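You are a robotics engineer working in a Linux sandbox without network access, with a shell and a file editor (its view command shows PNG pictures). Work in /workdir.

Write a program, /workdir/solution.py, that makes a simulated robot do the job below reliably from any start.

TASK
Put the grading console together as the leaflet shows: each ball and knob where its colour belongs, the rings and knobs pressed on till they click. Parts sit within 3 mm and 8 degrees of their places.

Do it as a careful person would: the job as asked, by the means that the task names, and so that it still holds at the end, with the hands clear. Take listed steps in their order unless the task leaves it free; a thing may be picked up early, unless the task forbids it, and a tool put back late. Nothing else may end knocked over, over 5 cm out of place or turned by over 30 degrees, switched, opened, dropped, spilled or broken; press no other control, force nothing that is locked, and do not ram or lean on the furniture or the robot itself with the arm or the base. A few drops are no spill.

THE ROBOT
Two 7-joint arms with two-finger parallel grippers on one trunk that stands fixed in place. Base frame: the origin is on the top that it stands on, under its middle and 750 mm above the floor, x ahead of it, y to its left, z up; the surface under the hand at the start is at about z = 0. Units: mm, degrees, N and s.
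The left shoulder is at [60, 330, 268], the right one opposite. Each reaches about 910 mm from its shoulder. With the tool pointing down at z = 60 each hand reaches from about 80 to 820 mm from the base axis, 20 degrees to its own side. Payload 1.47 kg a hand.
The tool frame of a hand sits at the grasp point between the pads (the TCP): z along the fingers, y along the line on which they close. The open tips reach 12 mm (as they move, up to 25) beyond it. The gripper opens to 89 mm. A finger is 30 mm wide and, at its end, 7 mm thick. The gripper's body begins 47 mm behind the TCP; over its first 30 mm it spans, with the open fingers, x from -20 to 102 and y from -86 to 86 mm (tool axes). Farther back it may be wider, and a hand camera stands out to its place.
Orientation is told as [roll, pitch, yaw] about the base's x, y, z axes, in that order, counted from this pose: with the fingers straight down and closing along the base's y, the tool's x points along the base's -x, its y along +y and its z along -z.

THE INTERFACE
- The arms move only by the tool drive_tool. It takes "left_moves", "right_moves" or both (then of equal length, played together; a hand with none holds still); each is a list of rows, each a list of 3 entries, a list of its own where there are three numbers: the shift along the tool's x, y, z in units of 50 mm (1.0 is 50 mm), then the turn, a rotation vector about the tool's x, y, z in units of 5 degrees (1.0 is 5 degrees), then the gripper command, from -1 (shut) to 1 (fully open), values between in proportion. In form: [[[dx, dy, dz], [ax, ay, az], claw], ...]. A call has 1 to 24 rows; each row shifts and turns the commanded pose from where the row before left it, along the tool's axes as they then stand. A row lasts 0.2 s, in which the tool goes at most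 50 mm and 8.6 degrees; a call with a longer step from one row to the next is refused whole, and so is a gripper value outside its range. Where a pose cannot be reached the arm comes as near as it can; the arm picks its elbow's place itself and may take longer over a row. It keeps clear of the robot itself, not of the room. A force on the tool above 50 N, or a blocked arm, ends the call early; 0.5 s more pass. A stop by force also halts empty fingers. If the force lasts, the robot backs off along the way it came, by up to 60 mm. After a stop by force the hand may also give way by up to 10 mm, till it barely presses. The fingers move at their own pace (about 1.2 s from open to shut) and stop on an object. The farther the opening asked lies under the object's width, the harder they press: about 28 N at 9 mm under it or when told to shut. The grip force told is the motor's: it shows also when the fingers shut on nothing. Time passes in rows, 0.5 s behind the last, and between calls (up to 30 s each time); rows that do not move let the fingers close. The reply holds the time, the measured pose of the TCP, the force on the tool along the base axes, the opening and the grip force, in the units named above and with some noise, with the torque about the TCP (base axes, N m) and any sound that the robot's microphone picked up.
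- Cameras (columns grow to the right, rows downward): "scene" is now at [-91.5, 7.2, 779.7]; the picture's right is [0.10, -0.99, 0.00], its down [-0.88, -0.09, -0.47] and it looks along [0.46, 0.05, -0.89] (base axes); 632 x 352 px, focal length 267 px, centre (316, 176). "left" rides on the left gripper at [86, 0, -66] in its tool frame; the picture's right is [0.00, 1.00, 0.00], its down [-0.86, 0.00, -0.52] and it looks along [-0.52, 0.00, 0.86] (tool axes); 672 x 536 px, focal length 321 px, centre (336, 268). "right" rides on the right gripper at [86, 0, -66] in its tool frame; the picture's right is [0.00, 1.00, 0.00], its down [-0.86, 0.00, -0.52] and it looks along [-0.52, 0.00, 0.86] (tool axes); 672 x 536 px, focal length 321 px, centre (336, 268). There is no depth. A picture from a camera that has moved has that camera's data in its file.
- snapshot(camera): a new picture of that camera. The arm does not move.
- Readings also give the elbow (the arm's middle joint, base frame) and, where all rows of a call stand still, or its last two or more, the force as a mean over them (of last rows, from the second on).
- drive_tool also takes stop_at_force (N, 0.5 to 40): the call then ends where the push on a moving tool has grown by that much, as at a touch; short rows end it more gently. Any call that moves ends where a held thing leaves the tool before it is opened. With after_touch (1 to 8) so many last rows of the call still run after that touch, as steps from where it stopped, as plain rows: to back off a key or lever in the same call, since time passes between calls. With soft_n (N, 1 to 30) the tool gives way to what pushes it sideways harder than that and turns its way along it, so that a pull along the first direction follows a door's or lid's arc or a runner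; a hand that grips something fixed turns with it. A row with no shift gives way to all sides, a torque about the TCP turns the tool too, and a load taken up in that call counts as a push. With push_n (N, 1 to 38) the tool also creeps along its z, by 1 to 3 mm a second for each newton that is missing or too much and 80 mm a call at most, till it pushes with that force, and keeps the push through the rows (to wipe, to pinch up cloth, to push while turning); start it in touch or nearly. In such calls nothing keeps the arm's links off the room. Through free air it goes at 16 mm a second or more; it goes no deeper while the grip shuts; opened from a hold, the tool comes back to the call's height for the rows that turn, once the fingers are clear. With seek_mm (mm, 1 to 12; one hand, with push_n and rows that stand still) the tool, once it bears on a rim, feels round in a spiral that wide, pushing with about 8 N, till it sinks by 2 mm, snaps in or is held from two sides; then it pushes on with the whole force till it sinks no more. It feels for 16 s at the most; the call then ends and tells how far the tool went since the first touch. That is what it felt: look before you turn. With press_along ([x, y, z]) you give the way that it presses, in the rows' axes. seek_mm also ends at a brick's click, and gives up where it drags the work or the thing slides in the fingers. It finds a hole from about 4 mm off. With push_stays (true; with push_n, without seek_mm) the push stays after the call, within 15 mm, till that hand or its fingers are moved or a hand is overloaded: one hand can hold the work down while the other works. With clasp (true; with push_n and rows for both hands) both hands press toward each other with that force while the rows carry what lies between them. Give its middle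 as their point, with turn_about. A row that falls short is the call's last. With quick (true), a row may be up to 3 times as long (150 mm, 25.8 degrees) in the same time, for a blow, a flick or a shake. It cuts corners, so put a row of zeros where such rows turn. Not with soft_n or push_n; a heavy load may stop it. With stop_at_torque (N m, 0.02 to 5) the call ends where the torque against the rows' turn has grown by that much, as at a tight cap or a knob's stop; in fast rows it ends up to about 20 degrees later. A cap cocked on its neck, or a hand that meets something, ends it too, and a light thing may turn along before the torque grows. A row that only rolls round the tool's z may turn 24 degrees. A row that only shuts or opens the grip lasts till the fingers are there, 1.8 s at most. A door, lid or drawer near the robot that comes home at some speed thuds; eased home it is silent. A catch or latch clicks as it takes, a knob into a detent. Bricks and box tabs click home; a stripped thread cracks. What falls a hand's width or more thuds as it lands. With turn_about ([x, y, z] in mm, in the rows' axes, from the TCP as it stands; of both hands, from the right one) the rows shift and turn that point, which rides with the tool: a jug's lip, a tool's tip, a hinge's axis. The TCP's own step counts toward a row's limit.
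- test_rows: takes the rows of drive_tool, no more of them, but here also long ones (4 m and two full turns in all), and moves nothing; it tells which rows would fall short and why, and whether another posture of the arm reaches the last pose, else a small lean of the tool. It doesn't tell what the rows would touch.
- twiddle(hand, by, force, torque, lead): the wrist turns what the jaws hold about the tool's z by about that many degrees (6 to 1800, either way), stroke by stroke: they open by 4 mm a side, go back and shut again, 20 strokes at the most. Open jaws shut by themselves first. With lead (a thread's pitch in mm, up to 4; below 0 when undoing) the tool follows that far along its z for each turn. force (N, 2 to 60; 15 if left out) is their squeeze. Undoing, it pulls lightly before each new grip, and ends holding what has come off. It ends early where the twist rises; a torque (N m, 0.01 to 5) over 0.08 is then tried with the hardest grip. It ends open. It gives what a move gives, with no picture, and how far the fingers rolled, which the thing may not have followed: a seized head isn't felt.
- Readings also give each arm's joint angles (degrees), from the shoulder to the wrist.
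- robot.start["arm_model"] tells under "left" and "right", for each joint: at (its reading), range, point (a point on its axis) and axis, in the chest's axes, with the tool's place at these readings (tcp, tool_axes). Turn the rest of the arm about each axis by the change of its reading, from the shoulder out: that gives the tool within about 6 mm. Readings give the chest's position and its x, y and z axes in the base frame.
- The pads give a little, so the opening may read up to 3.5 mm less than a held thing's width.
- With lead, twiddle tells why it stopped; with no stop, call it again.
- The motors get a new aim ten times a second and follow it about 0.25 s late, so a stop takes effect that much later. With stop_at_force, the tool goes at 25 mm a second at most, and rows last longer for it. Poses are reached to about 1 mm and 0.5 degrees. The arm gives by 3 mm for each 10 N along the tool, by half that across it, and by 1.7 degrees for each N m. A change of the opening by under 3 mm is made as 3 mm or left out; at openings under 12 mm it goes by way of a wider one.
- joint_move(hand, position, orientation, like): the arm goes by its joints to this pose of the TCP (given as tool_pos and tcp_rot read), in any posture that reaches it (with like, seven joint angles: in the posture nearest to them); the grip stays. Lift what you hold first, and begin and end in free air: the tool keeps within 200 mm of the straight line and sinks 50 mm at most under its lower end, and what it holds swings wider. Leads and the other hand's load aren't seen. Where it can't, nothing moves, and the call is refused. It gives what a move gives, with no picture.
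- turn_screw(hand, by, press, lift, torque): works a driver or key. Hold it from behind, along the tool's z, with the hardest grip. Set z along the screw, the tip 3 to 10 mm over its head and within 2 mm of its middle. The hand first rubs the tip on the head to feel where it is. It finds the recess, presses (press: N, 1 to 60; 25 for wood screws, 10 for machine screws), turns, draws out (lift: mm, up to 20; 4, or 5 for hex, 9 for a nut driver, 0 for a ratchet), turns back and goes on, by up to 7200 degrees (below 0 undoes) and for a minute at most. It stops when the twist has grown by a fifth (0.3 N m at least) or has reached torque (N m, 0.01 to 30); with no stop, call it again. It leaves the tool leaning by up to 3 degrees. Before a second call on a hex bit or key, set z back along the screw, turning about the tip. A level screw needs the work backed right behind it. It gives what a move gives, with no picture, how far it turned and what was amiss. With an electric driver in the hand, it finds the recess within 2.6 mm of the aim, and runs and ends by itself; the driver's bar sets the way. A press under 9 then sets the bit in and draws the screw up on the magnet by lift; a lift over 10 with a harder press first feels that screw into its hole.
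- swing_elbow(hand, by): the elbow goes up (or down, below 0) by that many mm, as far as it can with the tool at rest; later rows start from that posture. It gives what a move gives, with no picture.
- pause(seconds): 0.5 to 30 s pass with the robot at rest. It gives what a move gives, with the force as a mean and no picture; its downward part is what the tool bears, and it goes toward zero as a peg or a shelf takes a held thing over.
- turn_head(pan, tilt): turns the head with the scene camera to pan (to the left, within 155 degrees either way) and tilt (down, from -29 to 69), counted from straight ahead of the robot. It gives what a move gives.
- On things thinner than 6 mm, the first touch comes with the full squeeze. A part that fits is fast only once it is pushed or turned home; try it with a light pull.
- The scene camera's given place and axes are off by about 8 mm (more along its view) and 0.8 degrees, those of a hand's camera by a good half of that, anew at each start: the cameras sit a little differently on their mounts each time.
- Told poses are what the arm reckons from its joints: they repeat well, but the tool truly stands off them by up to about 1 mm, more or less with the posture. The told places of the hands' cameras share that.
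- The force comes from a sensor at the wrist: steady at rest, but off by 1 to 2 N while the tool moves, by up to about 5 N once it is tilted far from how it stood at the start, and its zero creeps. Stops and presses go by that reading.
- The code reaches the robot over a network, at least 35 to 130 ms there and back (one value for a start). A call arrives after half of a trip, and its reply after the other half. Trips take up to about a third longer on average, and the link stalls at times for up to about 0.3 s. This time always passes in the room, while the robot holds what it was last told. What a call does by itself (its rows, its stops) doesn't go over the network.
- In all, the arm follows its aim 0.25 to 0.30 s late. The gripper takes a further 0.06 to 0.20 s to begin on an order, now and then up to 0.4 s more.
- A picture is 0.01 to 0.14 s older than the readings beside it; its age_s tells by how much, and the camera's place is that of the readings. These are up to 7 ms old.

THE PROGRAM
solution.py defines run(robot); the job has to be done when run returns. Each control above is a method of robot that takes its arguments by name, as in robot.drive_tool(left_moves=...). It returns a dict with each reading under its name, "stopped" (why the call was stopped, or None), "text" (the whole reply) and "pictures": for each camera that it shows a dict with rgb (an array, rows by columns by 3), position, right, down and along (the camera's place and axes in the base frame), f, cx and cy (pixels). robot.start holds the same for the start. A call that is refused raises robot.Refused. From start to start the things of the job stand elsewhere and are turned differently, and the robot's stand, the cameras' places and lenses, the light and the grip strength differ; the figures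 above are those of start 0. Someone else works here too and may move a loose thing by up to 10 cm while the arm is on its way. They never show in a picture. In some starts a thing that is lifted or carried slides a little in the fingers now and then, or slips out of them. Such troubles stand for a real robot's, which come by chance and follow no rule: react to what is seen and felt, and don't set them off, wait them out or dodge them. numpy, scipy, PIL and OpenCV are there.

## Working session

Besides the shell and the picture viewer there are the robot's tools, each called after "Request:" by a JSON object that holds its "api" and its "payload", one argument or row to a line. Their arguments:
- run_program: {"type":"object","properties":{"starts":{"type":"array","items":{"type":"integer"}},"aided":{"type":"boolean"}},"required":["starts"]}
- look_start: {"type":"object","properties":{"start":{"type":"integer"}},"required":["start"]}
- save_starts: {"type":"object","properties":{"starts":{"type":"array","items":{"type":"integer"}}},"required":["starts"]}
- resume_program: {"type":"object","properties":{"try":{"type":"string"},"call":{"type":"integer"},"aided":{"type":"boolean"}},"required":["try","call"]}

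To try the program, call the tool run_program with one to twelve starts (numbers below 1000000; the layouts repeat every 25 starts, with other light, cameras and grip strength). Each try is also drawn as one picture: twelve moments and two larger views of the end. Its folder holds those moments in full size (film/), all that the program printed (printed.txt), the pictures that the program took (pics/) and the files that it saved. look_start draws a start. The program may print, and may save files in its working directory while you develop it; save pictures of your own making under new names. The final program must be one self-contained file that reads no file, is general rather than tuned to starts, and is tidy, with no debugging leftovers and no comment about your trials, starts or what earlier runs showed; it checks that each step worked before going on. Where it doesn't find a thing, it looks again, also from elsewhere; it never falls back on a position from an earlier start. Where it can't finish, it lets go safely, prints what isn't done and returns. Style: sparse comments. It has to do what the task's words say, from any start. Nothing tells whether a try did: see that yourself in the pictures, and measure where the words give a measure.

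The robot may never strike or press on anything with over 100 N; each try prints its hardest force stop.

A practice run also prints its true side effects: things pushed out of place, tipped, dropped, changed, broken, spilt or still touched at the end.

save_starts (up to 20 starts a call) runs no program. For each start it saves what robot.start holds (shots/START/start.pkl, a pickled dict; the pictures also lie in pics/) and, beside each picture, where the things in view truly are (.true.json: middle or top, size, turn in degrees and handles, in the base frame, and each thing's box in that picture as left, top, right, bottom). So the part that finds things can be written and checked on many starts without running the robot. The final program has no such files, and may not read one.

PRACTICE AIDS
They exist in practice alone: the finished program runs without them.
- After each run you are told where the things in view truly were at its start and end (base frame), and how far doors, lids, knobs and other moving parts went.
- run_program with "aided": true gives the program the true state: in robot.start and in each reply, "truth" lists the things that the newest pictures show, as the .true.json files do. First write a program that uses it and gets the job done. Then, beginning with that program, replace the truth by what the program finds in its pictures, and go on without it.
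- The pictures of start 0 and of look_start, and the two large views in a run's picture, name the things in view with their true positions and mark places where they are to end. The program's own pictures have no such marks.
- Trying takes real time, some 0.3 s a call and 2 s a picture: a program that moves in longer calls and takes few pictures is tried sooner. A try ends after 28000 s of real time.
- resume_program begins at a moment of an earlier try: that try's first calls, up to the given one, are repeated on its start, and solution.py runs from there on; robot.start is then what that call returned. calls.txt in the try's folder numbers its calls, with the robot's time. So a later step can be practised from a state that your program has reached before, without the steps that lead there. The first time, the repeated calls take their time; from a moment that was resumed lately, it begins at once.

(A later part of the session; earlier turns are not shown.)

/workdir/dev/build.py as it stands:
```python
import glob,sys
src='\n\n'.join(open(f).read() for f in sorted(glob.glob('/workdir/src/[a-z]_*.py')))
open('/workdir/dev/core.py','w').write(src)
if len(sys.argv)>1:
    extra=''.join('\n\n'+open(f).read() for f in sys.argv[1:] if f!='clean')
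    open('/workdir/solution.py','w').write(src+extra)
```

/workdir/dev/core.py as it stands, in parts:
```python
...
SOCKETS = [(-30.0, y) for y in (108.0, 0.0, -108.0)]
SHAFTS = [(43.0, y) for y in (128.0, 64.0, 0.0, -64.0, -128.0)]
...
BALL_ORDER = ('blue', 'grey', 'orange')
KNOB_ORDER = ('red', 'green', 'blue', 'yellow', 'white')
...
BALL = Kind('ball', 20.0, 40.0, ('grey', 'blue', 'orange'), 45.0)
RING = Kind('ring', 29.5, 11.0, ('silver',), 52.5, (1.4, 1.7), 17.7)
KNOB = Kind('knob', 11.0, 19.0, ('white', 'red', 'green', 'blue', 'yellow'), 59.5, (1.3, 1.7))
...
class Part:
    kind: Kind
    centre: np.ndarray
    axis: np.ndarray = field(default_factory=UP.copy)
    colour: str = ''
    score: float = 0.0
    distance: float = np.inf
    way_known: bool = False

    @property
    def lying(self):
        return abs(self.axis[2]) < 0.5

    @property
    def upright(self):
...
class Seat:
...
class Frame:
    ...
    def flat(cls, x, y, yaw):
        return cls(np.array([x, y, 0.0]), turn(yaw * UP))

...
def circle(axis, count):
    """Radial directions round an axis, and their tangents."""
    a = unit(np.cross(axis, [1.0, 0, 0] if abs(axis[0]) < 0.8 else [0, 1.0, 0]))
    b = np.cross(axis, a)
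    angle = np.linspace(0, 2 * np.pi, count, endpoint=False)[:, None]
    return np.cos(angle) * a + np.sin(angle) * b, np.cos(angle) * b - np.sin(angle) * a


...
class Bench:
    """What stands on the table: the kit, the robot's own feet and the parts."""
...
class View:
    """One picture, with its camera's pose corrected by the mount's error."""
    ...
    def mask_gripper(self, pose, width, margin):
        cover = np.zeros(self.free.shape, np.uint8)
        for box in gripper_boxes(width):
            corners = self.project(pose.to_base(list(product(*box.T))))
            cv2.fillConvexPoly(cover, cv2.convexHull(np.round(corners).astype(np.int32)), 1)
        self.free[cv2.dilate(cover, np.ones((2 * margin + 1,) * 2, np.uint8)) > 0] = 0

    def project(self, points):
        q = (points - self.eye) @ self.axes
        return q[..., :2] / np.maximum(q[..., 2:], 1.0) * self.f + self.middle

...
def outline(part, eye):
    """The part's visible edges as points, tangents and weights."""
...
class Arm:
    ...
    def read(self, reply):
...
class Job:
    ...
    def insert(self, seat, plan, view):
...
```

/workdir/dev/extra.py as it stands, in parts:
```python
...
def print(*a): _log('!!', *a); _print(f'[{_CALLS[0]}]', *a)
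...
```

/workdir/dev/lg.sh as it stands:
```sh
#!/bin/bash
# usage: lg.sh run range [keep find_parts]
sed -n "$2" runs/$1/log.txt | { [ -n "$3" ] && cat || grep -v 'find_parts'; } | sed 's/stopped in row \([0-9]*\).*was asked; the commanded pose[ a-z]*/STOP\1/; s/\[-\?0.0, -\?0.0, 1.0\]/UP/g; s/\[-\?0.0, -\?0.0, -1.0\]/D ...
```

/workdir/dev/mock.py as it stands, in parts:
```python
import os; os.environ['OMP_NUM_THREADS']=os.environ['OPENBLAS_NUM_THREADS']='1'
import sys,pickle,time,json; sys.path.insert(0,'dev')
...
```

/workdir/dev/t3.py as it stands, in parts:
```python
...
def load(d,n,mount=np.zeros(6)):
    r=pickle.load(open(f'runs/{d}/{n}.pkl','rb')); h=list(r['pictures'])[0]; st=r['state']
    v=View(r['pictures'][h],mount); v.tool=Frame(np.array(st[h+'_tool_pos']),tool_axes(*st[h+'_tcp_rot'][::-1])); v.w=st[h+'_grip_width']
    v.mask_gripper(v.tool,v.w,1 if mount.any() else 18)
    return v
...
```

```bash
cd /workdir; dev/lg.sh 007_start2 '828,1060p' 1 230 | grep -v ' drive [lr]  ' | python3 -c "
import sys,re
for l in sys.stdin:
    l=l.rstrip()
    if 'find_parts' in l:
        ps=[p for p in l.split('find_parts')[1].split('|') if 'red' in p or 'ring' in p]; l='    fp'+'|'.join(ps[:2])
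    l=re.sub(r' F \[.*?\]','',l) if 'joint' in l else l
    print(l[:165])
" | head -170
```

```text
==== silver ring at y = 0 on the console
  PLAN line_up left cost 1.9 [338.9,-19.4,78] [46,12,0,120,14,61,-127] 75.0 silver ring [0,0,18] DN s0.50
 543 t1055.4 joint l  [339.7,-19.5,123.1] [4.2,15.9,15.7] w 54.3 [45,12,1,120,13,61,-127]
 545 LOOK line_up
    fp silver ring [328.1,-20.5,52.5] UP s0.45 
  PLAN line_up left cost 0.0 [328.1,-20.5,70.5] [53,4,0,132,0,44,-112] 75.0 silver ring [0,0,18] DN s0.45
 546 t1061.5 joint l  [328.1,-20.5,115.3] [-0.1,0,15.1] w 75.1 [50,4,2,132,-0,44,-112]
 547 LOOK line_up
    fp
!! silver ring at y = 0 on the console: it is not where it was
  PLAN line_up right cost 3.0 [360.8,-259.6,34.5] [13,-21,0,158,-0,43,28] 75.0 silver ring [0,0,18] DN s0.58
 548 t1067.3 joint l  [182.2,592.8,308.4] [0,0,132.5] w 75.1 [-61,-38,-3,136,-2,81,-111]
 549 t1069.6 joint r  [360.7,-259.5,115.3] [0.3,0,164.9] w 88.8 [13,-21,1,158,0,43,28]
 551 LOOK line_up
    fp silver ring [360.3,-260,16.5] UP s0.46 
 553 t1077.6 drive r f6 [361.2,-259.7,34.1] [-0.1,0.1,165] F [0,-0.4,0] w 74.8
  PLAN deliver right cost 2.8 [330,-20.1,71.5] [49,-1,0,139,0,43,-131] 70.0 silver ring [-0.7,0,17.7] DN s0.46
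 556 t1082.4 joint r  [368.5,-213.3,117.9] [0.2,0,-154.2] w 46.8 [22,-17,-1,154,-1,43,-5] stopped (right hand): the held thing left the tool; the commanded pose is n
!! silver ring at y = 0 on the console: it slipped out of the fingers
  PLAN line_up left cost 8.9 [179.3,-223.5,31.6] [84,23,0,107,-25,50,-95] 75.0 silver ring [0,0,19.5] DN s0.58
 558 t1088.1 joint r  [183,-592.9,308.6] [-0.3,-0.1,120] w 46.8 [-66,-37,1,136,1,81,-6]
!! silver ring at y = 0 on the console: joint_move was refused: it found no way there; nothing moved
  PLAN line_up left cost 8.8 [179.3,-223.5,31.6] [84,23,0,107,-25,50,85] 75.0 silver ring [0,0,19.5] DN s0.58
!! silver ring at y = 0 on the console: joint_move was refused: it found no way there; nothing moved
  PLAN line_up left cost 12.3 [179.3,-223.5,31.6] [84,23,0,107,-25,50,-65] 68.0 silver ring [0,0,19.5] DN s0.58
!! silver ring at y = 0 on the console: joint_move was refused: it found no way there; nothing moved
  PLAN line_up left cost 12.4 [176.9,-221.7,32.4] [82,29,0,93,-10,65,-135] 75.0 silver ring [-8,0,19.8] [0.26,0,-0.97] s0.58
!! silver ring at y = 0 on the console: joint_move was refused: it found no way there; nothing moved
  PLAN line_up left cost 13.3 [176.9,-221.7,32.4] [82,29,0,93,-10,65,45] 75.0 silver ring [8,0,19.8] [-0.26,0,-0.97] s0.58
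!! silver ring at y = 0 on the console: joint_move was refused: it found no way there; nothing moved
  PLAN line_up left cost 13.8 [179.3,-223.5,31.6] [84,23,0,107,-25,50,115] 68.0 silver ring [0,0,19.5] DN s0.58
!! silver ring at y = 0 on the console: joint_move was refused: it found no way there; nothing moved
  PLAN line_up left cost 13.6 [176.9,-225.2,32.5] [79,18,0,117,-11,33,129] 75.0 silver ring [8,0,19.8] [-0.26,0,-0.97] s0.58
!! silver ring at y = 0 on the console: joint_move was refused: it found no way there; nothing moved
==== red knob at y = 128 on the console
  PLAN look_at right cost 4.6 [235,-299.6,134] [7,-24,0,156,2,78,4] 0.0
 559 t1101.5 joint r  [235.6,-299.8,134.2] [0.3,-30.3,-178.2] w 46.8 [6,-24,1,156,2,78,4]
 560 LOOK tell_ends
    bore_contrast 0.095
  PLAN line_up right cost 24.8 [185.5,-301.3,35.4] [36,-41,-30,165,-11,82,-160] 38.0 red knob [-8,0,23.5] [-0.87,-0,-0.5] s0.68
 561 t1106.3 joint r  [185.8,-301.1,127.2] [-0.2,30,1.9] w 46.8 [37,-40,-30,165,-11,82,-159]
 563 LOOK line_up
    fp silver ring [186.6,-223.4,12.7] [-0.29,0.04,0.96] s0.64 | red knob [180.9,-301.2,11] [1,0.05,0] s0.58 1.7s
 565 t1113.6 drive r f6 [185.8,-300.9,35] [0.1,30,3.3] F [0.2,-0.6,-0.2] w 38.0
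  PLAN deliver right cost 17.6 [148.7,37.2,31.4] [84,12,0,121,-14,75,-21] 36.0 red knob [-7.8,-0,23.1] [-0.87,-0,-0.5] s0.58
!! red knob at y = 128 on the console: joint_move was refused: it found no way there; nothing moved
  PLAN deliver right cost 17.9 [162.7,37.2,31.4] [73,15,0,115,3,79,4] 36.0 red knob [-7.8,-0,23.1] [-0.87,-0,-0.5] s0.58
 568 t1121.1 joint r  [163,37.4,122] [-0.3,-30.1,-112.1] w 21.2 [69,15,4,115,2,80,4]
 569 LOOK deliver
    fit_held red knob [-7.8,-0,23.1] [-0.87,-0,-0.5] s0.58 -> red knob [-5.9,0.9,23.9] [-0.85,-0,-0.53] s0.59
    fp
 571 t1127.0 drive r f4 [161.6,56,31.3] [0.3,-30,-112.8] F [-0.5,-1.7,3.1] w 21.2
  PLAN look_at right cost 2.2 [-45.3,-763.6,134] [-116,5,0,130,38,54,61] 0.0
 574 t1130.9 joint r  [162.3,55.5,145.9] [0,-30.1,-112.7] w 35.2 [70,16,4,110,2,84,6]
 575 t1135.2 joint r  [-45.4,-763.2,159.1] [0.2,-30,-22.4] w 35.6 [-112,3,-5,129,37,57,63]
 576 t1136.1 joint r  [-45.1,-763.8,134.6] [0.2,-30,-22.3] w 35.6 [-111,5,-5,130,39,54,60]
 577 LOOK tell_ends
    fp
!! red knob at y = 128 on the console: it no longer lies as it did
  PLAN look_at right cost 1.6 [66.5,-784.2,220.7] [-81,-1,0,120,-20,65,108] 0.0
 578 t1139.2 joint r  [66.7,-784.4,220.8] [0.1,18,-0.1] w 35.6 [-89,-0,8,119,-20,65,108]
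 579 LOOK find
    fp red knob [97.6,-1074.6,11] [0.95,0.3,0] s0.44 2.6s
  PLAN look_at right cost 9.4 [142.2,-1044.4,134] [-76,47,0,69,-34,55,-96] 0.0
 580 t1146.8 joint r  [142.7,-1044.2,134] [-0.1,-30.2,-142.5] w 35.2 [-76,47,-0,69,-34,55,-96]
 581 LOOK tell_ends
    fp
!! red knob at y = 128 on the console: it no longer lies as it did
  PLAN look_at right cost 5.5 [86.9,-1014.1,220.7] [-88,30,0,83,3,49,-10] 0.0
 582 t1150.7 joint r  [87.4,-1014.2,220.9] [0.2,18,100.2] w 35.6 [-85,30,-4,83,6,49,-12]
 583 LOOK find
    fp
  PLAN look_at right cost 2.0 [12.4,-480,220.7] [-137,-77,0,168,18,91,-97] 0.0
 584 t1156.4 joint r  [13.2,-480,220.9] [-0.1,18,139.8] w 35.6 [-131,-77,-3,168,15,90,-92]
 585 LOOK find
    fp
  PLAN look_at right cost 0.0 [241.7,-541,220.7] [-63,-43,0,156,20,66,-91] 0.0
 586 t1162.1 joint r  [241.2,-541.1,220.4] [-0.2,18.2,-159.9] w 35.6 [-60,-42,-2,156,18,66,-90]
 587 LOOK find
    fp
  PLAN look_at right cost 0.0 [492.4,-560.1,220.7] [-35,1,0,119,21,57,-86] 0.0
 588 t1168.6 joint r  [493,-559.3,220.3] [-0.4,17.8,-140.2] w 35.6 [-37,1,2,119,21,57,-86]
 589 LOOK find
    fp silver ring [469.6,-368.1,12.9] [-0.03,-0.26,0.96] s0.59 4.6s
  PLAN look_at right cost 10.8 [-29.3,-384.7,205.3] [-133,-55,0,161,-6,100,-13] 0.0
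 590 t1176.7 joint r  [-29.9,-384.5,205.3] [0,-26.8,59.9] w 35.6 [-130,-55,-3,161,-8,100,-10]
 591 LOOK find
    fp
  PLAN look_at right cost 2.1 [200.6,-350.2,220.7] [-32,-65,0,163,13,95,-133] 0.0
 592 t1183.0 joint r  [199.9,-349.8,220.5] [0.1,17.9,-80.2] w 35.6 [-28,-66,-3,163,11,94,-130]
 593 LOOK find
    fp silver ring [185.7,-223.2,13.2] [-0.33,0.03,0.94] s0.59 | silver ring [469.3,-369.5,12.8] [0.03,-0.3,0.95] s0.59 
  PLAN look_at right cost 0.0 [400.6,-350.7,220.7] [-14,-19,0,137,17,70,-121] 0.0
 594 t1187.9 joint r  [400.8,-350.8,220.6] [-0.1,17.9,-80] w 35.6 [-13,-19,-1,138,17,70,-121]
 595 LOOK find
    fp silver ring [183.8,-222.7,12.2] [-0.3,0.01,0.95] s0.63 | silver ring [367.1,-230.7,16.5] UP s0.55 
  PLAN look_at right cost 0.0 [630.6,-361.3,220.7] [-10,25,0,86,17,76,-115] 0.0
 596 t1193.0 joint r  [630.2,-361.2,219.9] [0,17.9,-80] w 35.2 [-10,25,0,86,17,76,-115]
 597 LOOK find
    fp silver ring [468.9,-369.3,13.9] [-0.03,-0.32,0.95] s0.57 | silver ring [365.8,-229.5,16.5] UP s0.53 2.7s
  PLAN look_at right cost 0.0 [228.3,-40.7,220.7] [49,-21,0,139,18,69,-119] 0.0
 598 t1196.9 joint r  [629.5,-361.1,244.6] [0.2,17.8,-80] w 35.6 [-10,24,0,83,17,80,-114]
 599 t1199.6 joint r  [228.7,-41.1,220.6] [0.1,18,-19.9] w 35.6 [48,-21,0,139,18,69,-119]
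 600 LOOK find
    fp silver ring [185.8,-225.2,13.5] [-0.29,-0.02
  PLAN line_up right cost 2.6 [157,43.5,29.2] [75,-6,0,143,-0,43,-165] 38.0 red knob [0,0,19.7] DN s0.50
 601 t1205.6 joint r  [157.4,44,121.4] [0.3,0,60] w 35.2 [72,-6,4,143,1,43,-165]
 603 LOOK line_up
    fp red knob [157.5,43.8,9.5] UP s0.54 | silver ring [313.4,77.6,52.5] UP s0.46 1.8s
    bore_contrast 0.738
 605 t1214.6 drive r f6 [155.5,40.2,29.9] [-0.3,0,60.1] F [0.3,0,0] w 38.4
  PLAN deliver right cost 49.5 [141,86.4,27.4] [151,43,-55,115,-20,73,128] 36.0 red knob [-4.2,0,20.4] UP s0.54
!! red knob at y = 128 on the console: there is no clear way for the arm
  PLAN deliver right cost 50.2 [155.9,96.4,27.4] [56,70,55,56,-38,136,-164] 36.0 red knob [-4.2,0,20.4] UP s0.54
!! red knob at y = 128 on the console: joint_move was refused: it found no way there; nothing moved
  PLAN deliver right cost 52.5 [141.1,126.4,27.4] [147,50,-55,105,-15,75,123] 36.0 red knob [-4.2,0,20.4] UP s0.54
!! red knob at y = 128 on the console: there is no clear way for the arm
  PLAN deliver right cost 54.0 [301.2,-254.9,38.4] [-20,3,0,147,41,84,-159] 36.0 red knob [-4.2,0,20.4] UP s0.54
 608 t1223.8 joint r  [155.6,40.3,181.3] [-0.3,0,59.6] w 21.6 [74,-13,2,139,0,54,-164]
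 609 t1226.5 joint r  [301.7,-255.4,179.2] [-0.5,62.2,-67.9] w 21.6 [-20,-6,-2,146,39,92,-152]
 610 t1227.4 joint r  [301.3,-255,119.4] [-0.5,62.2,-67.8] w 21.6 [-19,4,-1,147,41,84,-159]
 611 LOOK deliver
    fit_held red knob [-4.2,0,20.4] UP s0.54 -> red knob [-4.4,1,22.2] [0.04,0,1] s0.63
    fp silver ring [184.2,-223.3,12] [-0.3,0,0.95] s0.70 
 613 t1234.2 drive r f4 [301.4,-257,38.2] [0.5,62,-67.5] F [0.4,-0.3,-0.3] w 21.6
  PLAN look_at right cost 0.0 [306.5,-300.8,220.7] [-9,-42,0,154,18,75,-114] 0.0
 616 t1238.6 joint r  [306,-300.5,220.5] [0,17.8,-80.1] w 36.0 [-9,-42,0,154,18,75,-114]
 617 LOOK find
    fp silver ring [184.5,-223.6,12.4] [-0.31,0,0.95] s0.63 | silver ring [467.9,-368.6,14.8] [0.02,-0.34,0.94] s0.52 
  PLAN look_at right cost 1.0 [286.9,-216.2,150.9] [42,-35,0,161,-22,61,-60] 0.0
 618 t1243.6 joint r  [286.9,-215.7,150.7] [-0.1,-20.1,-66.1] w 36.0 [41,-34,1,161,-21,61,-60]
 619 LOOK tell_ends
    bore_contrast 0.000
  PLAN look_at right cost 2.8 [322.2,-295.4,145] [-12,-20,0,153,26,69,40] 0.0
 620 t1246.6 joint r  [322.1,-295.8,144.8] [0.1,-30.2,113.9] w 36.0 [-11,-20,-1,153,26,69,40]
 621 LOOK tell_ends
    bore_contrast 0.553
  PLAN line_up right cost 13.5 [296.8,-238.4,38.7] [21,-36,0,168,-0,48,-93] 38.0 red knob [-8,0,16.7] [1,0,0] s0.47
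 622 t1250.4 joint r  [297,-238.2,119.7] [0,0,-65.9] w 36.0 [22,-36,-1,168,-1,48,-92]
 624 LOOK line_up
    fp silver ring [185,-224.3,12.7] [-0.31,-0.01,0.95] s0.71 | red knob [300.2,-247.4,20.5] UP s0.44 
    bore_contrast 0.000
  PLAN line_up right cost 2.5 [300.2,-247.4,40.2] [19,-36,0,167,-0,49,-146] 38.0 red knob [0,0,19.7] DN s0.44
 625 t1256.4 joint r  [300.6,-247.2,121.3] [0.2,0.2,-14.8] w 39.3 [20,-36,-1,167,-0,49,-146]
 626 LOOK line_up
    fp red knob [299.2,-245.7,22] [-0.4,0.92,0] s0.56 | silver ring [367.4,-229.7,16.5] UP s0.46 2.1s
  PLAN look_at right cost 2.0 [277.3,-196,145] [53,-26,0,157,-28,67,-45] 0.0
 627 t1261.3 joint r  [276.8,-196.1,145] [0,-30.1,-66.4] w 39.3 [52,-26,1,157,-28,67,-45]
 628 LOOK tell_ends
    bore_contrast 0.000
  PLAN look_at right cost 2.7 [321.1,-295.5,145] [-12,-21,0,153,26,69,40] 0.0
 629 t1263.9 joint r  [321.1,-296,145.1] [0.2,-30.1,113.7] w 39.3 [-11,-20,-1,153,26,69,40]
 630 LOOK tell_ends
    bore_contrast 0.530
  PLAN line_up right cost 12.4 [296,-238.4,38.7] [21,-36,0,168,-0,48,-93] 38.0 red knob [-8,0,16.7] [1,0,0] s0.56
 631 t1267.7 joint r  [296.1,-238.3,119.4] [0.2,0.1,-66.3] w 39.3 [22,-36,-2,168,-1,48,-92]
 632 LOOK line_up
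    fp silver ring [185.2,-224.3,12.9] [-0.31,-0.01,0.95] s0.69 | red knob [300,-245.7,22] [-0.45,0.9,0] s0.57 
  PLAN line_up right cost 14.9 [294.8,-235.3,42.3] [37,-33,0,166,-25,54,-64] 31.0 red knob [-4,0,23.1] [0.94,0,-0.34] s0.57
 633 t1271.8 joint r  [295,-234.8,123.7] [0.1,-20.2,-63.5] w 39.3 [36,-33,0,166,-25,54,-64]
 635 LOOK line_up
    fp silver ring [185.9,-223.5,14.2] [-0.31,-0.01,0.95] s0.62 | red knob [301.1,-248.5,20.5] UP s0.48 
    bore_contrast 0.000
  PLAN line_up right cost 2.3 [301.1,-248.5,40.2] [19,-36,0,167,-0,49,-131] 38.0 red knob [0,0,19.7] DN s0.48
 636 t1278.2 joint r  [300.8,-248.6,121.6] [0,0,-30.1] w 31.2 [19,-36,-1,167,-0,49,-131]
 638 LOOK line_up
    fp red knob [299.1,-246,22] [-0.39,0.92,0] s0.52 2.3s
!! red knob at y = 128 on the console: the hand could not be lined up with it
  PLAN look_at right cost 1.9 [277.9,-195.9,145] [53,-25,0,157,-28,67,-45] 0.0
 639 t1284.0 joint r  [278.1,-195.9,145] [-0.1,-30,-66.9] w 38.0 [52,-25,1,157,-28,67,-45]
```

```bash
cd /workdir; python3 -c "
import json
for c in ['scene','right']:
    j=json.load(open(f'shots/2/pics/000_{c}.true.json'))
    print([k for k in j])
    for t in j['things']: print(t)
" | cut -c1-260; ls runs/007_start2 ; ls runs/007_start2/pics | head -5; head -c 1500 runs/007_start2/calls.txt
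```

```text
['time_s', 'things']
{'name': 'blue trackball', 'centre': [434.0, 303.0, 31.0], 'size': [40.0, 40.0, 40.0], 'yaw': -99.0, 'tilt': 0, 'foot_top_z': [11.0, 51.0], 'box': [241, 144, 251, 154]}
{'name': 'grey trackball', 'centre': [508.0, 317.0, 31.0], 'size': [40.0, 40.0, 40.0], 'yaw': -141.0, 'tilt': 0, 'foot_top_z': [11.0, 51.0], 'box': [242, 130, 251, 140]}
{'name': 'orange trackball', 'centre': [490.0, 226.0, 31.0], 'size': [40.0, 40.0, 40.0], 'yaw': -3.0, 'tilt': 0, 'foot_top_z': [11.0, 51.0], 'box': [262, 134, 272, 144]}
{'name': 'trackball ring', 'centre': [185.0, -224.0, 14.0], 'size': [59.0, 59.0, 11.0], 'yaw': 54.0, 'tilt': 17, 'foot_top_z': [-3.0, 31.0], 'box': [372, 206, 389, 223]}
{'name': 'trackball ring', 'centre': [360.0, -260.0, 17.0], 'size': [59.0, 59.0, 11.0], 'yaw': -131.0, 'tilt': 0, 'foot_top_z': [11.0, 22.0], 'box': [378, 165, 393, 179]}
{'name': 'trackball ring', 'centre': [469.0, -370.0, 14.0], 'size': [59.0, 59.0, 11.0], 'yaw': -12.0, 'tilt': 17, 'foot_top_z': [-2.0, 29.0], 'box': [402, 145, 415, 157]}
{'name': 'red encoder knob', 'centre': [180.0, -301.0, 11.0], 'size': [22.0, 22.0, 19.0], 'yaw': -87.0, 'tilt': 90, 'foot_top_z': [-3.0, 24.0], 'box': [398, 214, 406, 220]}
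{'name': 'green encoder knob', 'centre': [483.0, -6.0, 21.0], 'size': [22.0, 22.0, 19.0], 'yaw': -29.0, 'tilt': 0, 'foot_top_z': [11.0, 30.0]}
{'name': 'blue encoder knob', 'centre': [151.0, -86.0, 10.0], 'size': [22.0, 22.0, 19.0], 'yaw': -130.0, 'tilt': 0, 'foot_top_z': [0.0, 19.0], 'box': [338, 219, 345, 226]}
{'name': 'yellow encoder knob', 'centre': [237.0, -95.0, 21.0], 'size': [22.0, 22.0, 19.0], 'yaw': -17.0, 'tilt': 0, 'foot_top_z': [11.0, 30.0], 'box': [341, 195, 347, 202]}
{'name': 'white encoder knob', 'centre': [164.0, -159.0, 11.0], 'size': [22.0, 22.0, 19.0], 'yaw': 96.0, 'tilt': 90, 'foot_top_z': [-3.0, 24.0], 'box': [359, 216, 366, 223]}
{'name': 'grading console body', 'centre': [360.0, -20.0, 36.0], 'size': [340.0, 170.0, 50.0], 'yaw': -90.0, 'tilt': 0, 'foot_top_z': [11.0, 61.0], 'box': [278, 145, 371, 191]}
{'name': 'grading console leaflet', 'centre': [616.0, -20.0, 144.0], 'size': [420.0, 193.0, 265.0], 'yaw': -90.0, 'tilt': 0, 'foot_top_z': [11.0, 276.0], 'box': [276, 58, 388, 140]}
{'name': 'grading console kit board', 'centre': [455.0, -20.0, 8.0], 'size': [680.0, 520.0, 15.0], 'yaw': -90.0, 'tilt': 0, 'foot_top_z': [0.0, 15.0], 'box': [231, 104, 417, 214]}
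['time_s', 'things']
{'name': 'blue trackball', 'centre': [434.0, 303.0, 31.0], 'size': [40.0, 40.0, 40.0], 'yaw': -99.0, 'tilt': 0, 'foot_top_z': [11.0, 51.0]}
{'name': 'grey trackball', 'centre': [508.0, 317.0, 31.0], 'size': [40.0, 40.0, 40.0], 'yaw': -141.0, 'tilt': 0, 'foot_top_z': [11.0, 51.0]}
{'name': 'orange trackball', 'centre': [490.0, 226.0, 31.0], 'size': [40.0, 40.0, 40.0], 'yaw': -3.0, 'tilt': 0, 'foot_top_z': [11.0, 51.0]}
{'name': 'trackball ring', 'centre': [185.0, -224.0, 14.0], 'size': [59.0, 59.0, 11.0], 'yaw': 54.0, 'tilt': 17, 'foot_top_z': [-3.0, 31.0]}
{'name': 'trackball ring', 'centre': [360.0, -260.0, 17.0], 'size': [59.0, 59.0, 11.0], 'yaw': -131.0, 'tilt': 0, 'foot_top_z': [11.0, 22.0], 'box': [259, 87, 325, 159]}
{'name': 'trackball ring', 'centre': [469.0, -370.0, 14.0], 'size': [59.0, 59.0, 11.0], 'yaw': -12.0, 'tilt': 17, 'foot_top_z': [-2.0, 29.0], 'box': [172, 207, 225, 260]}
{'name': 'red encoder knob', 'centre': [180.0, -301.0, 11.0], 'size': [22.0, 22.0, 19.0], 'yaw': -87.0, 'tilt': 90, 'foot_top_z': [-3.0, 24.0]}
{'name': 'green encoder knob', 'centre': [483.0, -6.0, 21.0], 'size': [22.0, 22.0, 19.0], 'yaw': -29.0, 'tilt': 0, 'foot_top_z': [11.0, 30.0], 'box': [521, 237, 550, 262]}
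{'name': 'blue encoder knob', 'centre': [151.0, -86.0, 10.0], 'size': [22.0, 22.0, 19.0], 'yaw': -130.0, 'tilt': 0, 'foot_top_z': [0.0, 19.0]}
{'name': 'yellow encoder knob', 'centre': [237.0, -95.0, 21.0], 'size': [22.0, 22.0, 19.0], 'yaw': -17.0, 'tilt': 0, 'foot_top_z': [11.0, 30.0]}
{'name': 'white encoder knob', 'centre': [164.0, -159.0, 11.0], 'size': [22.0, 22.0, 19.0], 'yaw': 96.0, 'tilt': 90, 'foot_top_z': [-3.0, 24.0]}
{'name': 'grading console body', 'centre': [360.0, -20.0, 36.0], 'size': [340.0, 170.0, 50.0], 'yaw': -90.0, 'tilt': 0, 'foot_top_z': [11.0, 61.0], 'box': [366, 0, 672, 231]}
{'name': 'grading console leaflet', 'centre': [616.0, -20.0, 144.0], 'size': [420.0, 193.0, 265.0], 'yaw': -90.0, 'tilt': 0, 'foot_top_z': [11.0, 276.0], 'box': [324, 275, 672, 536]}
{'name': 'grading console kit board', 'centre': [455.0, -20.0, 8.0], 'size': [680.0, 520.0, 15.0], 'yaw': -90.0, 'tilt': 0, 'foot_top_z': [0.0, 15.0], 'box': [158, 0, 672, 384]}
calls.txt
film
film.png
log.txt
looks.pkl
pics
printed.txt
solution.py
000_left.json
000_left.png
000_right.json
000_right.png
000_scene.json
1 3.3 s joint_move
2 6.8 s joint_move
3 7.9 s turn_head
4 8.0 s snapshot
5 14.0 s joint_move
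6 14.1 s snapshot
7 17.6 s joint_move
8 17.7 s snapshot
9 22.2 s joint_move
10 22.3 s snapshot
11 24.6 s joint_move
12 24.6 s snapshot
13 29.9 s joint_move
14 29.9 s snapshot
15 37.7 s joint_move
16 41.1 s joint_move
17 41.2 s snapshot
18 46.0 s joint_move
19 46.0 s snapshot
20 50.5 s joint_move
21 50.6 s snapshot
22 53.5 s joint_move
23 53.6 s snapshot
24 60.1 s joint_move
25 60.2 s snapshot
26 66.0 s joint_move
27 66.1 s snapshot
28 74.2 s joint_move
29 76.5 s joint_move
30 77.8 s drive_tool
31 77.9 s snapshot
32 81.2 s drive_tool
33 84.1 s drive_tool
34 85.5 s drive_tool
35 87.1 s drive_tool
36 89.1 s joint_move
37 89.1 s snapshot
38 92.3 s drive_tool
39 96.2 s drive_tool
40 97.4 s drive_tool
41 98.7 s drive_tool
42 100.4 s joint_move
43 100.4 s snapshot
44 105.5 s joint_move
45 106.3 s drive_tool
46 106.3 s snapshot
47 110.1 s drive_tool
48 113.1 s drive_tool
49 114.7 s drive_tool
50 116.2 s drive_tool
51 117.1 s drive_tool
52 117.2 s snapshot
53 120.0 s drive_tool
54 123.2 s drive_tool
55 124.4 s drive_tool
56 125.7 s drive_tool
57 127.3 s joint_move
58 127.3 s snapshot
59 132.5 s joint_move
60 133.2 s drive_tool
61 133.3 s snapshot
62 136.6 s drive_tool
63 139.6 s drive_tool
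64 141.0 s drive_tool
65 142.5 s drive_tool
66 143.5 s drive_tool
67 143.5 s snapshot
68 146.4 s drive_tool
69 149.6 s drive_tool
70 150.7 s drive_tool
71 152.1 s drive_tool
72 153.6 s joint_move
73 153.7 s 
```

```bash
cd /workdir; cat > dev/ld.py <<'E'
import os; os.environ['OMP_NUM_THREADS']=os.environ['OPENBLAS_NUM_THREADS']='1'
import sys,pickle,json,glob,time; sys.path.insert(0,'/workdir/dev')
from core import *
import core
cv2.setNumThreads(1)
KINDS=dict(ball=BALL,ring=RING,knob=KNOB)
def part(d): return Part(KINDS[d['kind']],d['centre'].copy(),d['axis'].copy(),d['colour'],d['score'],d['distance'])
def looks(run):
    L=pickle.load(open(f'/workdir/runs/{run}/looks.pkl','rb'))
    files=sorted([f for f in glob.glob(f'/workdir/runs/{run}/pics/*.png') if 'scene' not in f and not os.path.basename(f).startswith('000')],key=lambda f:int(os.path.basename(f).split('_')[0]))
    if len(files)!=len(L): print('mismatch',run,len(files),len(L))
    for l,f in zip(L,files): l['file']=f; l['run']=run
    return L
def picture(f):
    j=json.load(open(f[:-4]+'.json')); j['rgb']=cv2.imread(f)[...,::-1].copy(); return j
def view(l):
    v=View(picture(l['file']),l['mount'],l['white']); v.mask_gripper(Frame(*l['pose']),l['width'],1 if l['mount'].any() else 18); return v
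def bench(l):
    b=Bench([(60,330,268),(60,-330,268)]); b.frame=Frame.flat(*l['frame']); b.parts=[part(p) for p in l['parts']]
    if l['filled']:
        b.seats=([Seat(BALL, c, s) for c, s in zip(BALL_ORDER, SOCKETS)]+[Seat(RING, 'silver', s) for s in SOCKETS]+[Seat(KNOB, c, s) for c, s in zip(KNOB_ORDER, SHAFTS)])
        for s,f in zip(b.seats,l['filled']): s.filled=f
    return b
def crop(v,c,size=45,out=160,label='',parts=()):
    uv=v.project(np.array(c,float)); s=size*v.f/max((np.array(c)-v.eye)@v.axes[:,2],30); k=out/s
    M=np.array([[k,0,out/2-k*uv[0]],[0,k,out/2-k*uv[1]]]); im=cv2.warpAffine(v.rgb.astype(np.uint8),M,(out,out),flags=cv2.INTER_CUBIC)
    for p in parts:
        for q in v.project(outline(p,v.eye)[0]): cv2.circle(im,tuple(int(x) for x in M@[*q,1]),0,(255,0,255),-1)
    for i,t in enumerate(label.split('\n')): cv2.putText(im,t,(2,10+11*i),0,.36,(0,0,0),2); cv2.putText(im,t,(2,10+11*i),0,.36,(255,255,0),1)
    return im
def sheet(ims,cols=8,f='/workdir/dev/t.png'):
    ims=list(ims); ims+=[np.zeros_like(ims[0])]*(-len(ims)%cols)
    cv2.imwrite(f,np.vstack([np.hstack(ims[i:i+cols]) for i in range(0,len(ims),cols)])[...,::-1])
E
python3 dev/build.py; cat > /tmp/a.py <<'E'
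exec(open('/workdir/dev/ld.py').read())
L={l['call']:l for l in looks('007_start2')}
ims=[]
for c,p in [(560,(180,-301,11)),(563,(180,-301,11)),(600,(157,43,10)),(603,(157,43,10))]+[(c,(299,-246,22)) for c in (617,619,621,624,626,628,632,635)]:
    ims.append(crop(view(L[c]),p,60,200,str(c)))
for c,l in L.items():
    if 700<c<830 and l['why']=='tell_ends':
        w=[p for p in l['parts'] if p['colour']=='white' and abs(p['axis'][2])<.5]
        if w: ims.append(crop(view(l),w[0]['centre'],60,200,str(c)))
L={l['call']:l for l in looks('007_start0')}
for c in (632,634,636,639): ims.append(crop(view(L[c]),[p for p in L[634]['parts'] if p['colour']=='yellow'][0]['centre'],60,200,str(c)))
sheet(ims,6)
E
python3 /tmp/a.py
```

```text
(no output)
```

View /workdir/dev/t.png

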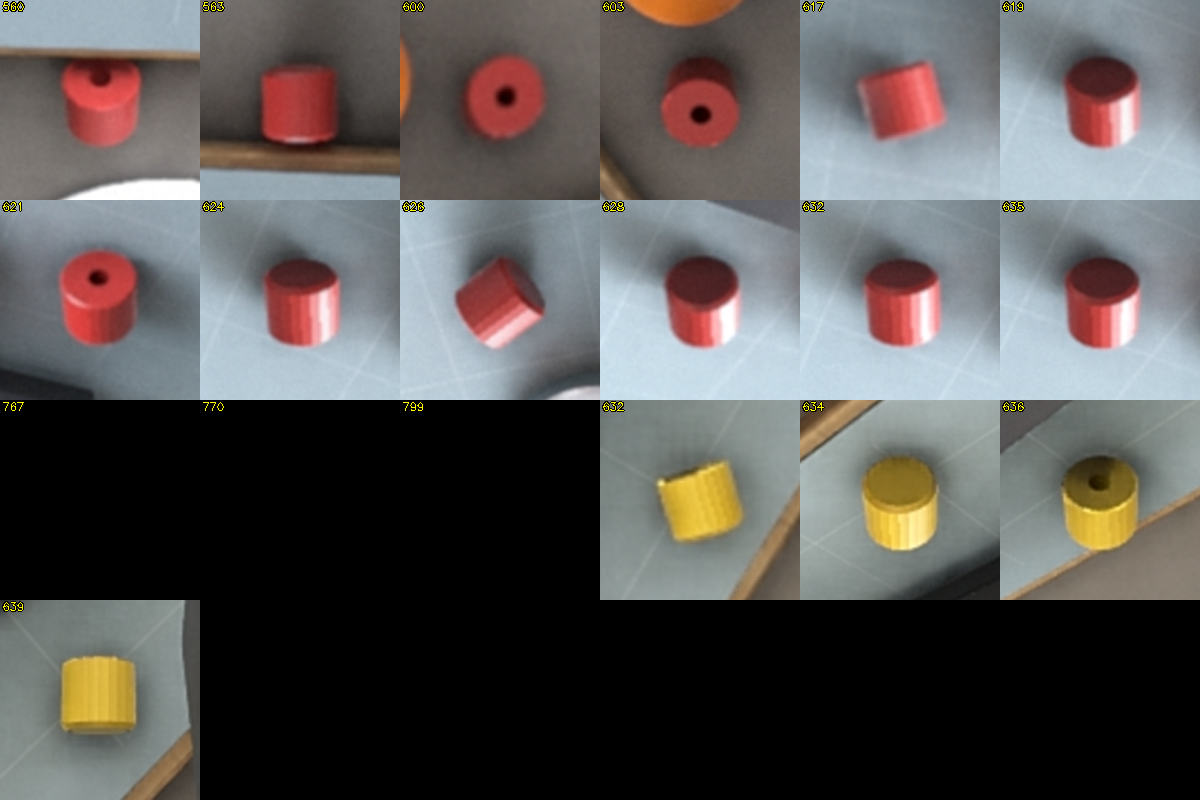

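```bash
cd /workdir; python3 -c "
import pickle,numpy as np
s=pickle.load(open('shots/0/start.pkl','rb'))
for h in ('left','right'):
  m=s['arm_model'][h]
  for k,v in m.items(): print(h,k,np.round(v,2).tolist())
"; grep -h -B1 'found no way' runs/007_start*/log.txt | grep PLAN | cut -c1-120 | sort | uniq -c | awk '{$1="";print}' | cut -c1-110 | head -60
```

```text
left at [39.75, -16.5, -3.32, 122.44, -0.97, 74.03, -143.17]
left range [[-175.0, 175.0], [-116.0, 118.0], [-175.0, 175.0], [-3.0, 181.0], [-175.0, 175.0], [-95.0, 178.0], [-175.0, 175.0]]
left point [[60.0, 330.0, 0.0], [60.0, 330.0, 0.0], [-4.0, 383.2, 281.0], [36.6, 353.4, 295.9], [318.0, 144.3, 276.1], [318.0, 144.3, 276.1], [378.8, 98.7, 179.1]]
left axis [[0.0, 0.0, -1.0], [0.64, 0.77, 0.0], [0.22, -0.18, -0.96], [0.6, 0.8, -0.02], [-0.77, 0.58, 0.28], [0.6, 0.8, -0.0], [0.0, 0.0, 1.0]]
 PLAN deliver right cost 17.6 [148.7, 37.2, 31.4] [84.0, 12.0, 0.0, 121.0, -14.0, 75.0, -21.0] 36.0 red knob [
 PLAN deliver right cost 50.2 [155.9, 96.4, 27.4] [56.0, 70.0, 55.0, 56.0, -38.0, 136.0, -164.0] 36.0 red knob
 PLAN line_up left cost 101.4 [170.2, -285.9, 29.9] [80.0, 38.0, 0.0, 81.0, 0.0, 64.0, 80.0] 75.0 silver ring 
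 PLAN line_up left cost 101.4 [171.4, -288.1, 30.1] [81.0, 29.0, 0.0, 99.0, -7.0, 41.0, 143.0] 75.0 silver rin
 PLAN line_up left cost 105.1 [172.7, -286.2, 32.0] [76.0, 59.0, 0.0, 43.0, 8.0, 97.0, 50.0] 75.0 silver ring 
 PLAN line_up left cost 113.4 [170.2, -285.9, 29.9] [80.0, 38.0, 0.0, 81.0, 0.0, 64.0, 80.0] 75.0 silver ring 
 PLAN line_up left cost 113.4 [171.4, -288.1, 30.1] [81.0, 29.0, 0.0, 99.0, -7.0, 41.0, 143.0] 75.0 silver rin
 PLAN line_up left cost 116.2 [172.7, -286.2, 32.0] [76.0, 59.0, 0.0, 43.0, 8.0, 97.0, 50.0] 75.0 silver ring 
 PLAN line_up left cost 12.3 [179.3, -223.5, 31.6] [84.0, 23.0, 0.0, 107.0, -25.0, 50.0, -65.0] 68.0 silver ri
 PLAN line_up left cost 12.4 [176.9, -221.7, 32.4] [82.0, 29.0, 0.0, 93.0, -10.0, 65.0, -135.0] 75.0 silver ri
 PLAN line_up left cost 124.5 [170.2, -285.9, 29.9] [80.0, 38.0, 0.0, 81.0, 0.0, 64.0, 80.0] 75.0 silver ring 
 PLAN line_up left cost 124.5 [171.4, -288.1, 30.1] [81.0, 29.0, 0.0, 99.0, -7.0, 41.0, 143.0] 75.0 silver rin
 PLAN line_up left cost 128.2 [172.7, -286.2, 32.0] [76.0, 59.0, 0.0, 43.0, 8.0, 97.0, 50.0] 75.0 silver ring 
 PLAN line_up left cost 13.3 [176.9, -221.7, 32.4] [82.0, 29.0, 0.0, 93.0, -10.0, 65.0, 45.0] 75.0 silver ring
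 PLAN line_up left cost 13.6 [176.9, -225.2, 32.5] [79.0, 18.0, 0.0, 117.0, -11.0, 33.0, 129.0] 75.0 silver ri
 PLAN line_up left cost 13.8 [179.3, -223.5, 31.6] [84.0, 23.0, 0.0, 107.0, -25.0, 50.0, 115.0] 68.0 silver ri
 PLAN line_up left cost 136.5 [170.2, -285.9, 29.9] [80.0, 38.0, 0.0, 81.0, 0.0, 64.0, 80.0] 75.0 silver ring 
 PLAN line_up left cost 136.5 [171.4, -288.1, 30.1] [81.0, 29.0, 0.0, 99.0, -7.0, 41.0, 143.0] 75.0 silver rin
 PLAN line_up left cost 140.2 [172.7, -286.2, 32.0] [76.0, 59.0, 0.0, 43.0, 8.0, 97.0, 50.0] 75.0 silver ring 
 PLAN line_up left cost 148.5 [170.2, -285.9, 29.9] [80.0, 38.0, 0.0, 81.0, 0.0, 64.0, 80.0] 75.0 silver ring 
 PLAN line_up left cost 148.5 [171.4, -288.1, 30.1] [81.0, 29.0, 0.0, 99.0, -7.0, 41.0, 143.0] 75.0 silver rin
 PLAN line_up left cost 15.1 [169.6, -286.5, 31.1] [81.0, 30.0, 0.0, 95.0, -3.0, 47.0, 111.0] 75.0 silver ring
 PLAN line_up left cost 153.1 [172.7, -286.2, 32.0] [76.0, 59.0, 0.0, 43.0, 8.0, 97.0, 50.0] 75.0 silver ring 
 PLAN line_up left cost 161.5 [170.2, -285.9, 29.9] [80.0, 38.0, 0.0, 81.0, 0.0, 64.0, 80.0] 75.0 silver ring 
 PLAN line_up left cost 161.5 [171.4, -288.1, 30.1] [81.0, 29.0, 0.0, 99.0, -7.0, 41.0, 143.0] 75.0 silver rin
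 PLAN line_up left cost 165.1 [172.7, -286.2, 32.0] [76.0, 59.0, 0.0, 43.0, 8.0, 97.0, 50.0] 75.0 silver ring 
 PLAN line_up left cost 17.3 [179.9, -224.7, 34.1] [73.0, 29.0, 0.0, 95.0, 15.0, 63.0, 67.0] 75.0 silver ring 
 PLAN line_up left cost 17.5 [179.9, -224.8, 34.0] [75.0, 40.0, 0.0, 76.0, 7.0, 83.0, 48.0] 75.0 silver ring [
 PLAN line_up left cost 173.5 [170.2, -285.9, 29.9] [80.0, 38.0, 0.0, 81.0, 0.0, 64.0, 80.0] 75.0 silver ring 
 PLAN line_up left cost 173.5 [171.4, -288.1, 30.1] [81.0, 29.0, 0.0, 99.0, -7.0, 41.0, 143.0] 75.0 silver rin
 PLAN line_up left cost 177.1 [172.7, -286.2, 32.0] [76.0, 59.0, 0.0, 43.0, 8.0, 97.0, 50.0] 75.0 silver ring 
 PLAN line_up left cost 185.5 [170.2, -285.9, 29.9] [80.0, 38.0, 0.0, 81.0, 0.0, 64.0, 80.0] 75.0 silver ring 
 PLAN line_up left cost 185.5 [171.4, -288.1, 30.1] [81.0, 29.0, 0.0, 99.0, -7.0, 41.0, 143.0] 75.0 silver rin
 PLAN line_up left cost 20.0 [171.7, -285.3, 33.2] [76.0, 45.0, 0.0, 67.0, 10.0, 78.0, 60.0] 75.0 silver ring 
 PLAN line_up left cost 27.1 [169.6, -286.5, 31.1] [81.0, 30.0, 0.0, 95.0, -3.0, 47.0, 111.0] 75.0 silver ring
 PLAN line_up left cost 28.4 [171.4, -288.1, 30.1] [81.0, 29.0, 0.0, 99.0, -7.0, 41.0, 143.0] 75.0 silver ring
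 PLAN line_up left cost 32.0 [171.7, -285.3, 33.2] [76.0, 45.0, 0.0, 67.0, 10.0, 78.0, 60.0] 75.0 silver ring 
 PLAN line_up left cost 39.1 [169.6, -286.5, 31.1] [81.0, 30.0, 0.0, 95.0, -3.0, 47.0, 111.0] 75.0 silver ring
 PLAN line_up left cost 40.4 [171.4, -288.1, 30.1] [81.0, 29.0, 0.0, 99.0, -7.0, 41.0, 143.0] 75.0 silver ring
 PLAN line_up left cost 41.8 [171.7, -285.4, 33.2] [77.0, 53.0, 0.0, 53.0, 7.0, 90.0, -130.0] 75.0 silver ring
 PLAN line_up left cost 44.0 [171.7, -285.3, 33.2] [76.0, 45.0, 0.0, 67.0, 10.0, 78.0, 60.0] 75.0 silver ring 
 PLAN line_up left cost 52.4 [171.4, -288.1, 30.1] [81.0, 29.0, 0.0, 99.0, -7.0, 41.0, 143.0] 75.0 silver ring
 PLAN line_up left cost 52.5 [170.2, -285.9, 29.9] [80.0, 38.0, 0.0, 81.0, 0.0, 64.0, 80.0] 75.0 silver ring [
 PLAN line_up left cost 64.4 [171.4, -288.1, 30.1] [81.0, 29.0, 0.0, 99.0, -7.0, 41.0, 143.0] 75.0 silver ring
 PLAN line_up left cost 64.5 [170.2, -285.9, 29.9] [80.0, 38.0, 0.0, 81.0, 0.0, 64.0, 80.0] 75.0 silver ring [
 PLAN line_up left cost 68.1 [172.7, -286.2, 32.0] [76.0, 59.0, 0.0, 43.0, 8.0, 97.0, 50.0] 75.0 silver ring [
 PLAN line_up left cost 76.4 [171.4, -288.1, 30.1] [81.0, 29.0, 0.0, 99.0, -7.0, 41.0, 143.0] 75.0 silver ring
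 PLAN line_up left cost 76.5 [170.2, -285.9, 29.9] [80.0, 38.0, 0.0, 81.0, 0.0, 64.0, 80.0] 75.0 silver ring [
 PLAN line_up left cost 8.8 [179.3, -223.5, 31.6] [84.0, 23.0, 0.0, 107.0, -25.0, 50.0, 85.0] 75.0 silver ring
 PLAN line_up left cost 81.1 [172.7, -286.2, 32.0] [76.0, 59.0, 0.0, 43.0, 8.0, 97.0, 50.0] 75.0 silver ring [
 PLAN line_up left cost 89.4 [170.2, -285.9, 29.9] [80.0, 38.0, 0.0, 81.0, 0.0, 64.0, 80.0] 75.0 silver ring [
 PLAN line_up left cost 89.4 [171.4, -288.1, 30.1] [81.0, 29.0, 0.0, 99.0, -7.0, 41.0, 143.0] 75.0 silver ring
 PLAN line_up left cost 93.1 [172.7, -286.2, 32.0] [76.0, 59.0, 0.0, 43.0, 8.0, 97.0, 50.0] 75.0 silver ring [Traceback (most recent call last):
  File "<string>", line 6, in <module>
    for k,v in m.items(): print(h,k,np.round(v,2).tolist())
                                    ~~~~~~~~^^^^^
    return _wrapfunc(a, 'round', decimals=decimals, out=out)
    return _wrapit(obj, method, *args, **kwds)
    result = getattr(arr, method)(*args, **kwds)
numpy._core._exceptions._UFuncOutputCastingError: Cannot cast ufunc 'multiply' output from dtype('float64') to dtype('bool') with casting rule 'same_kind'
```

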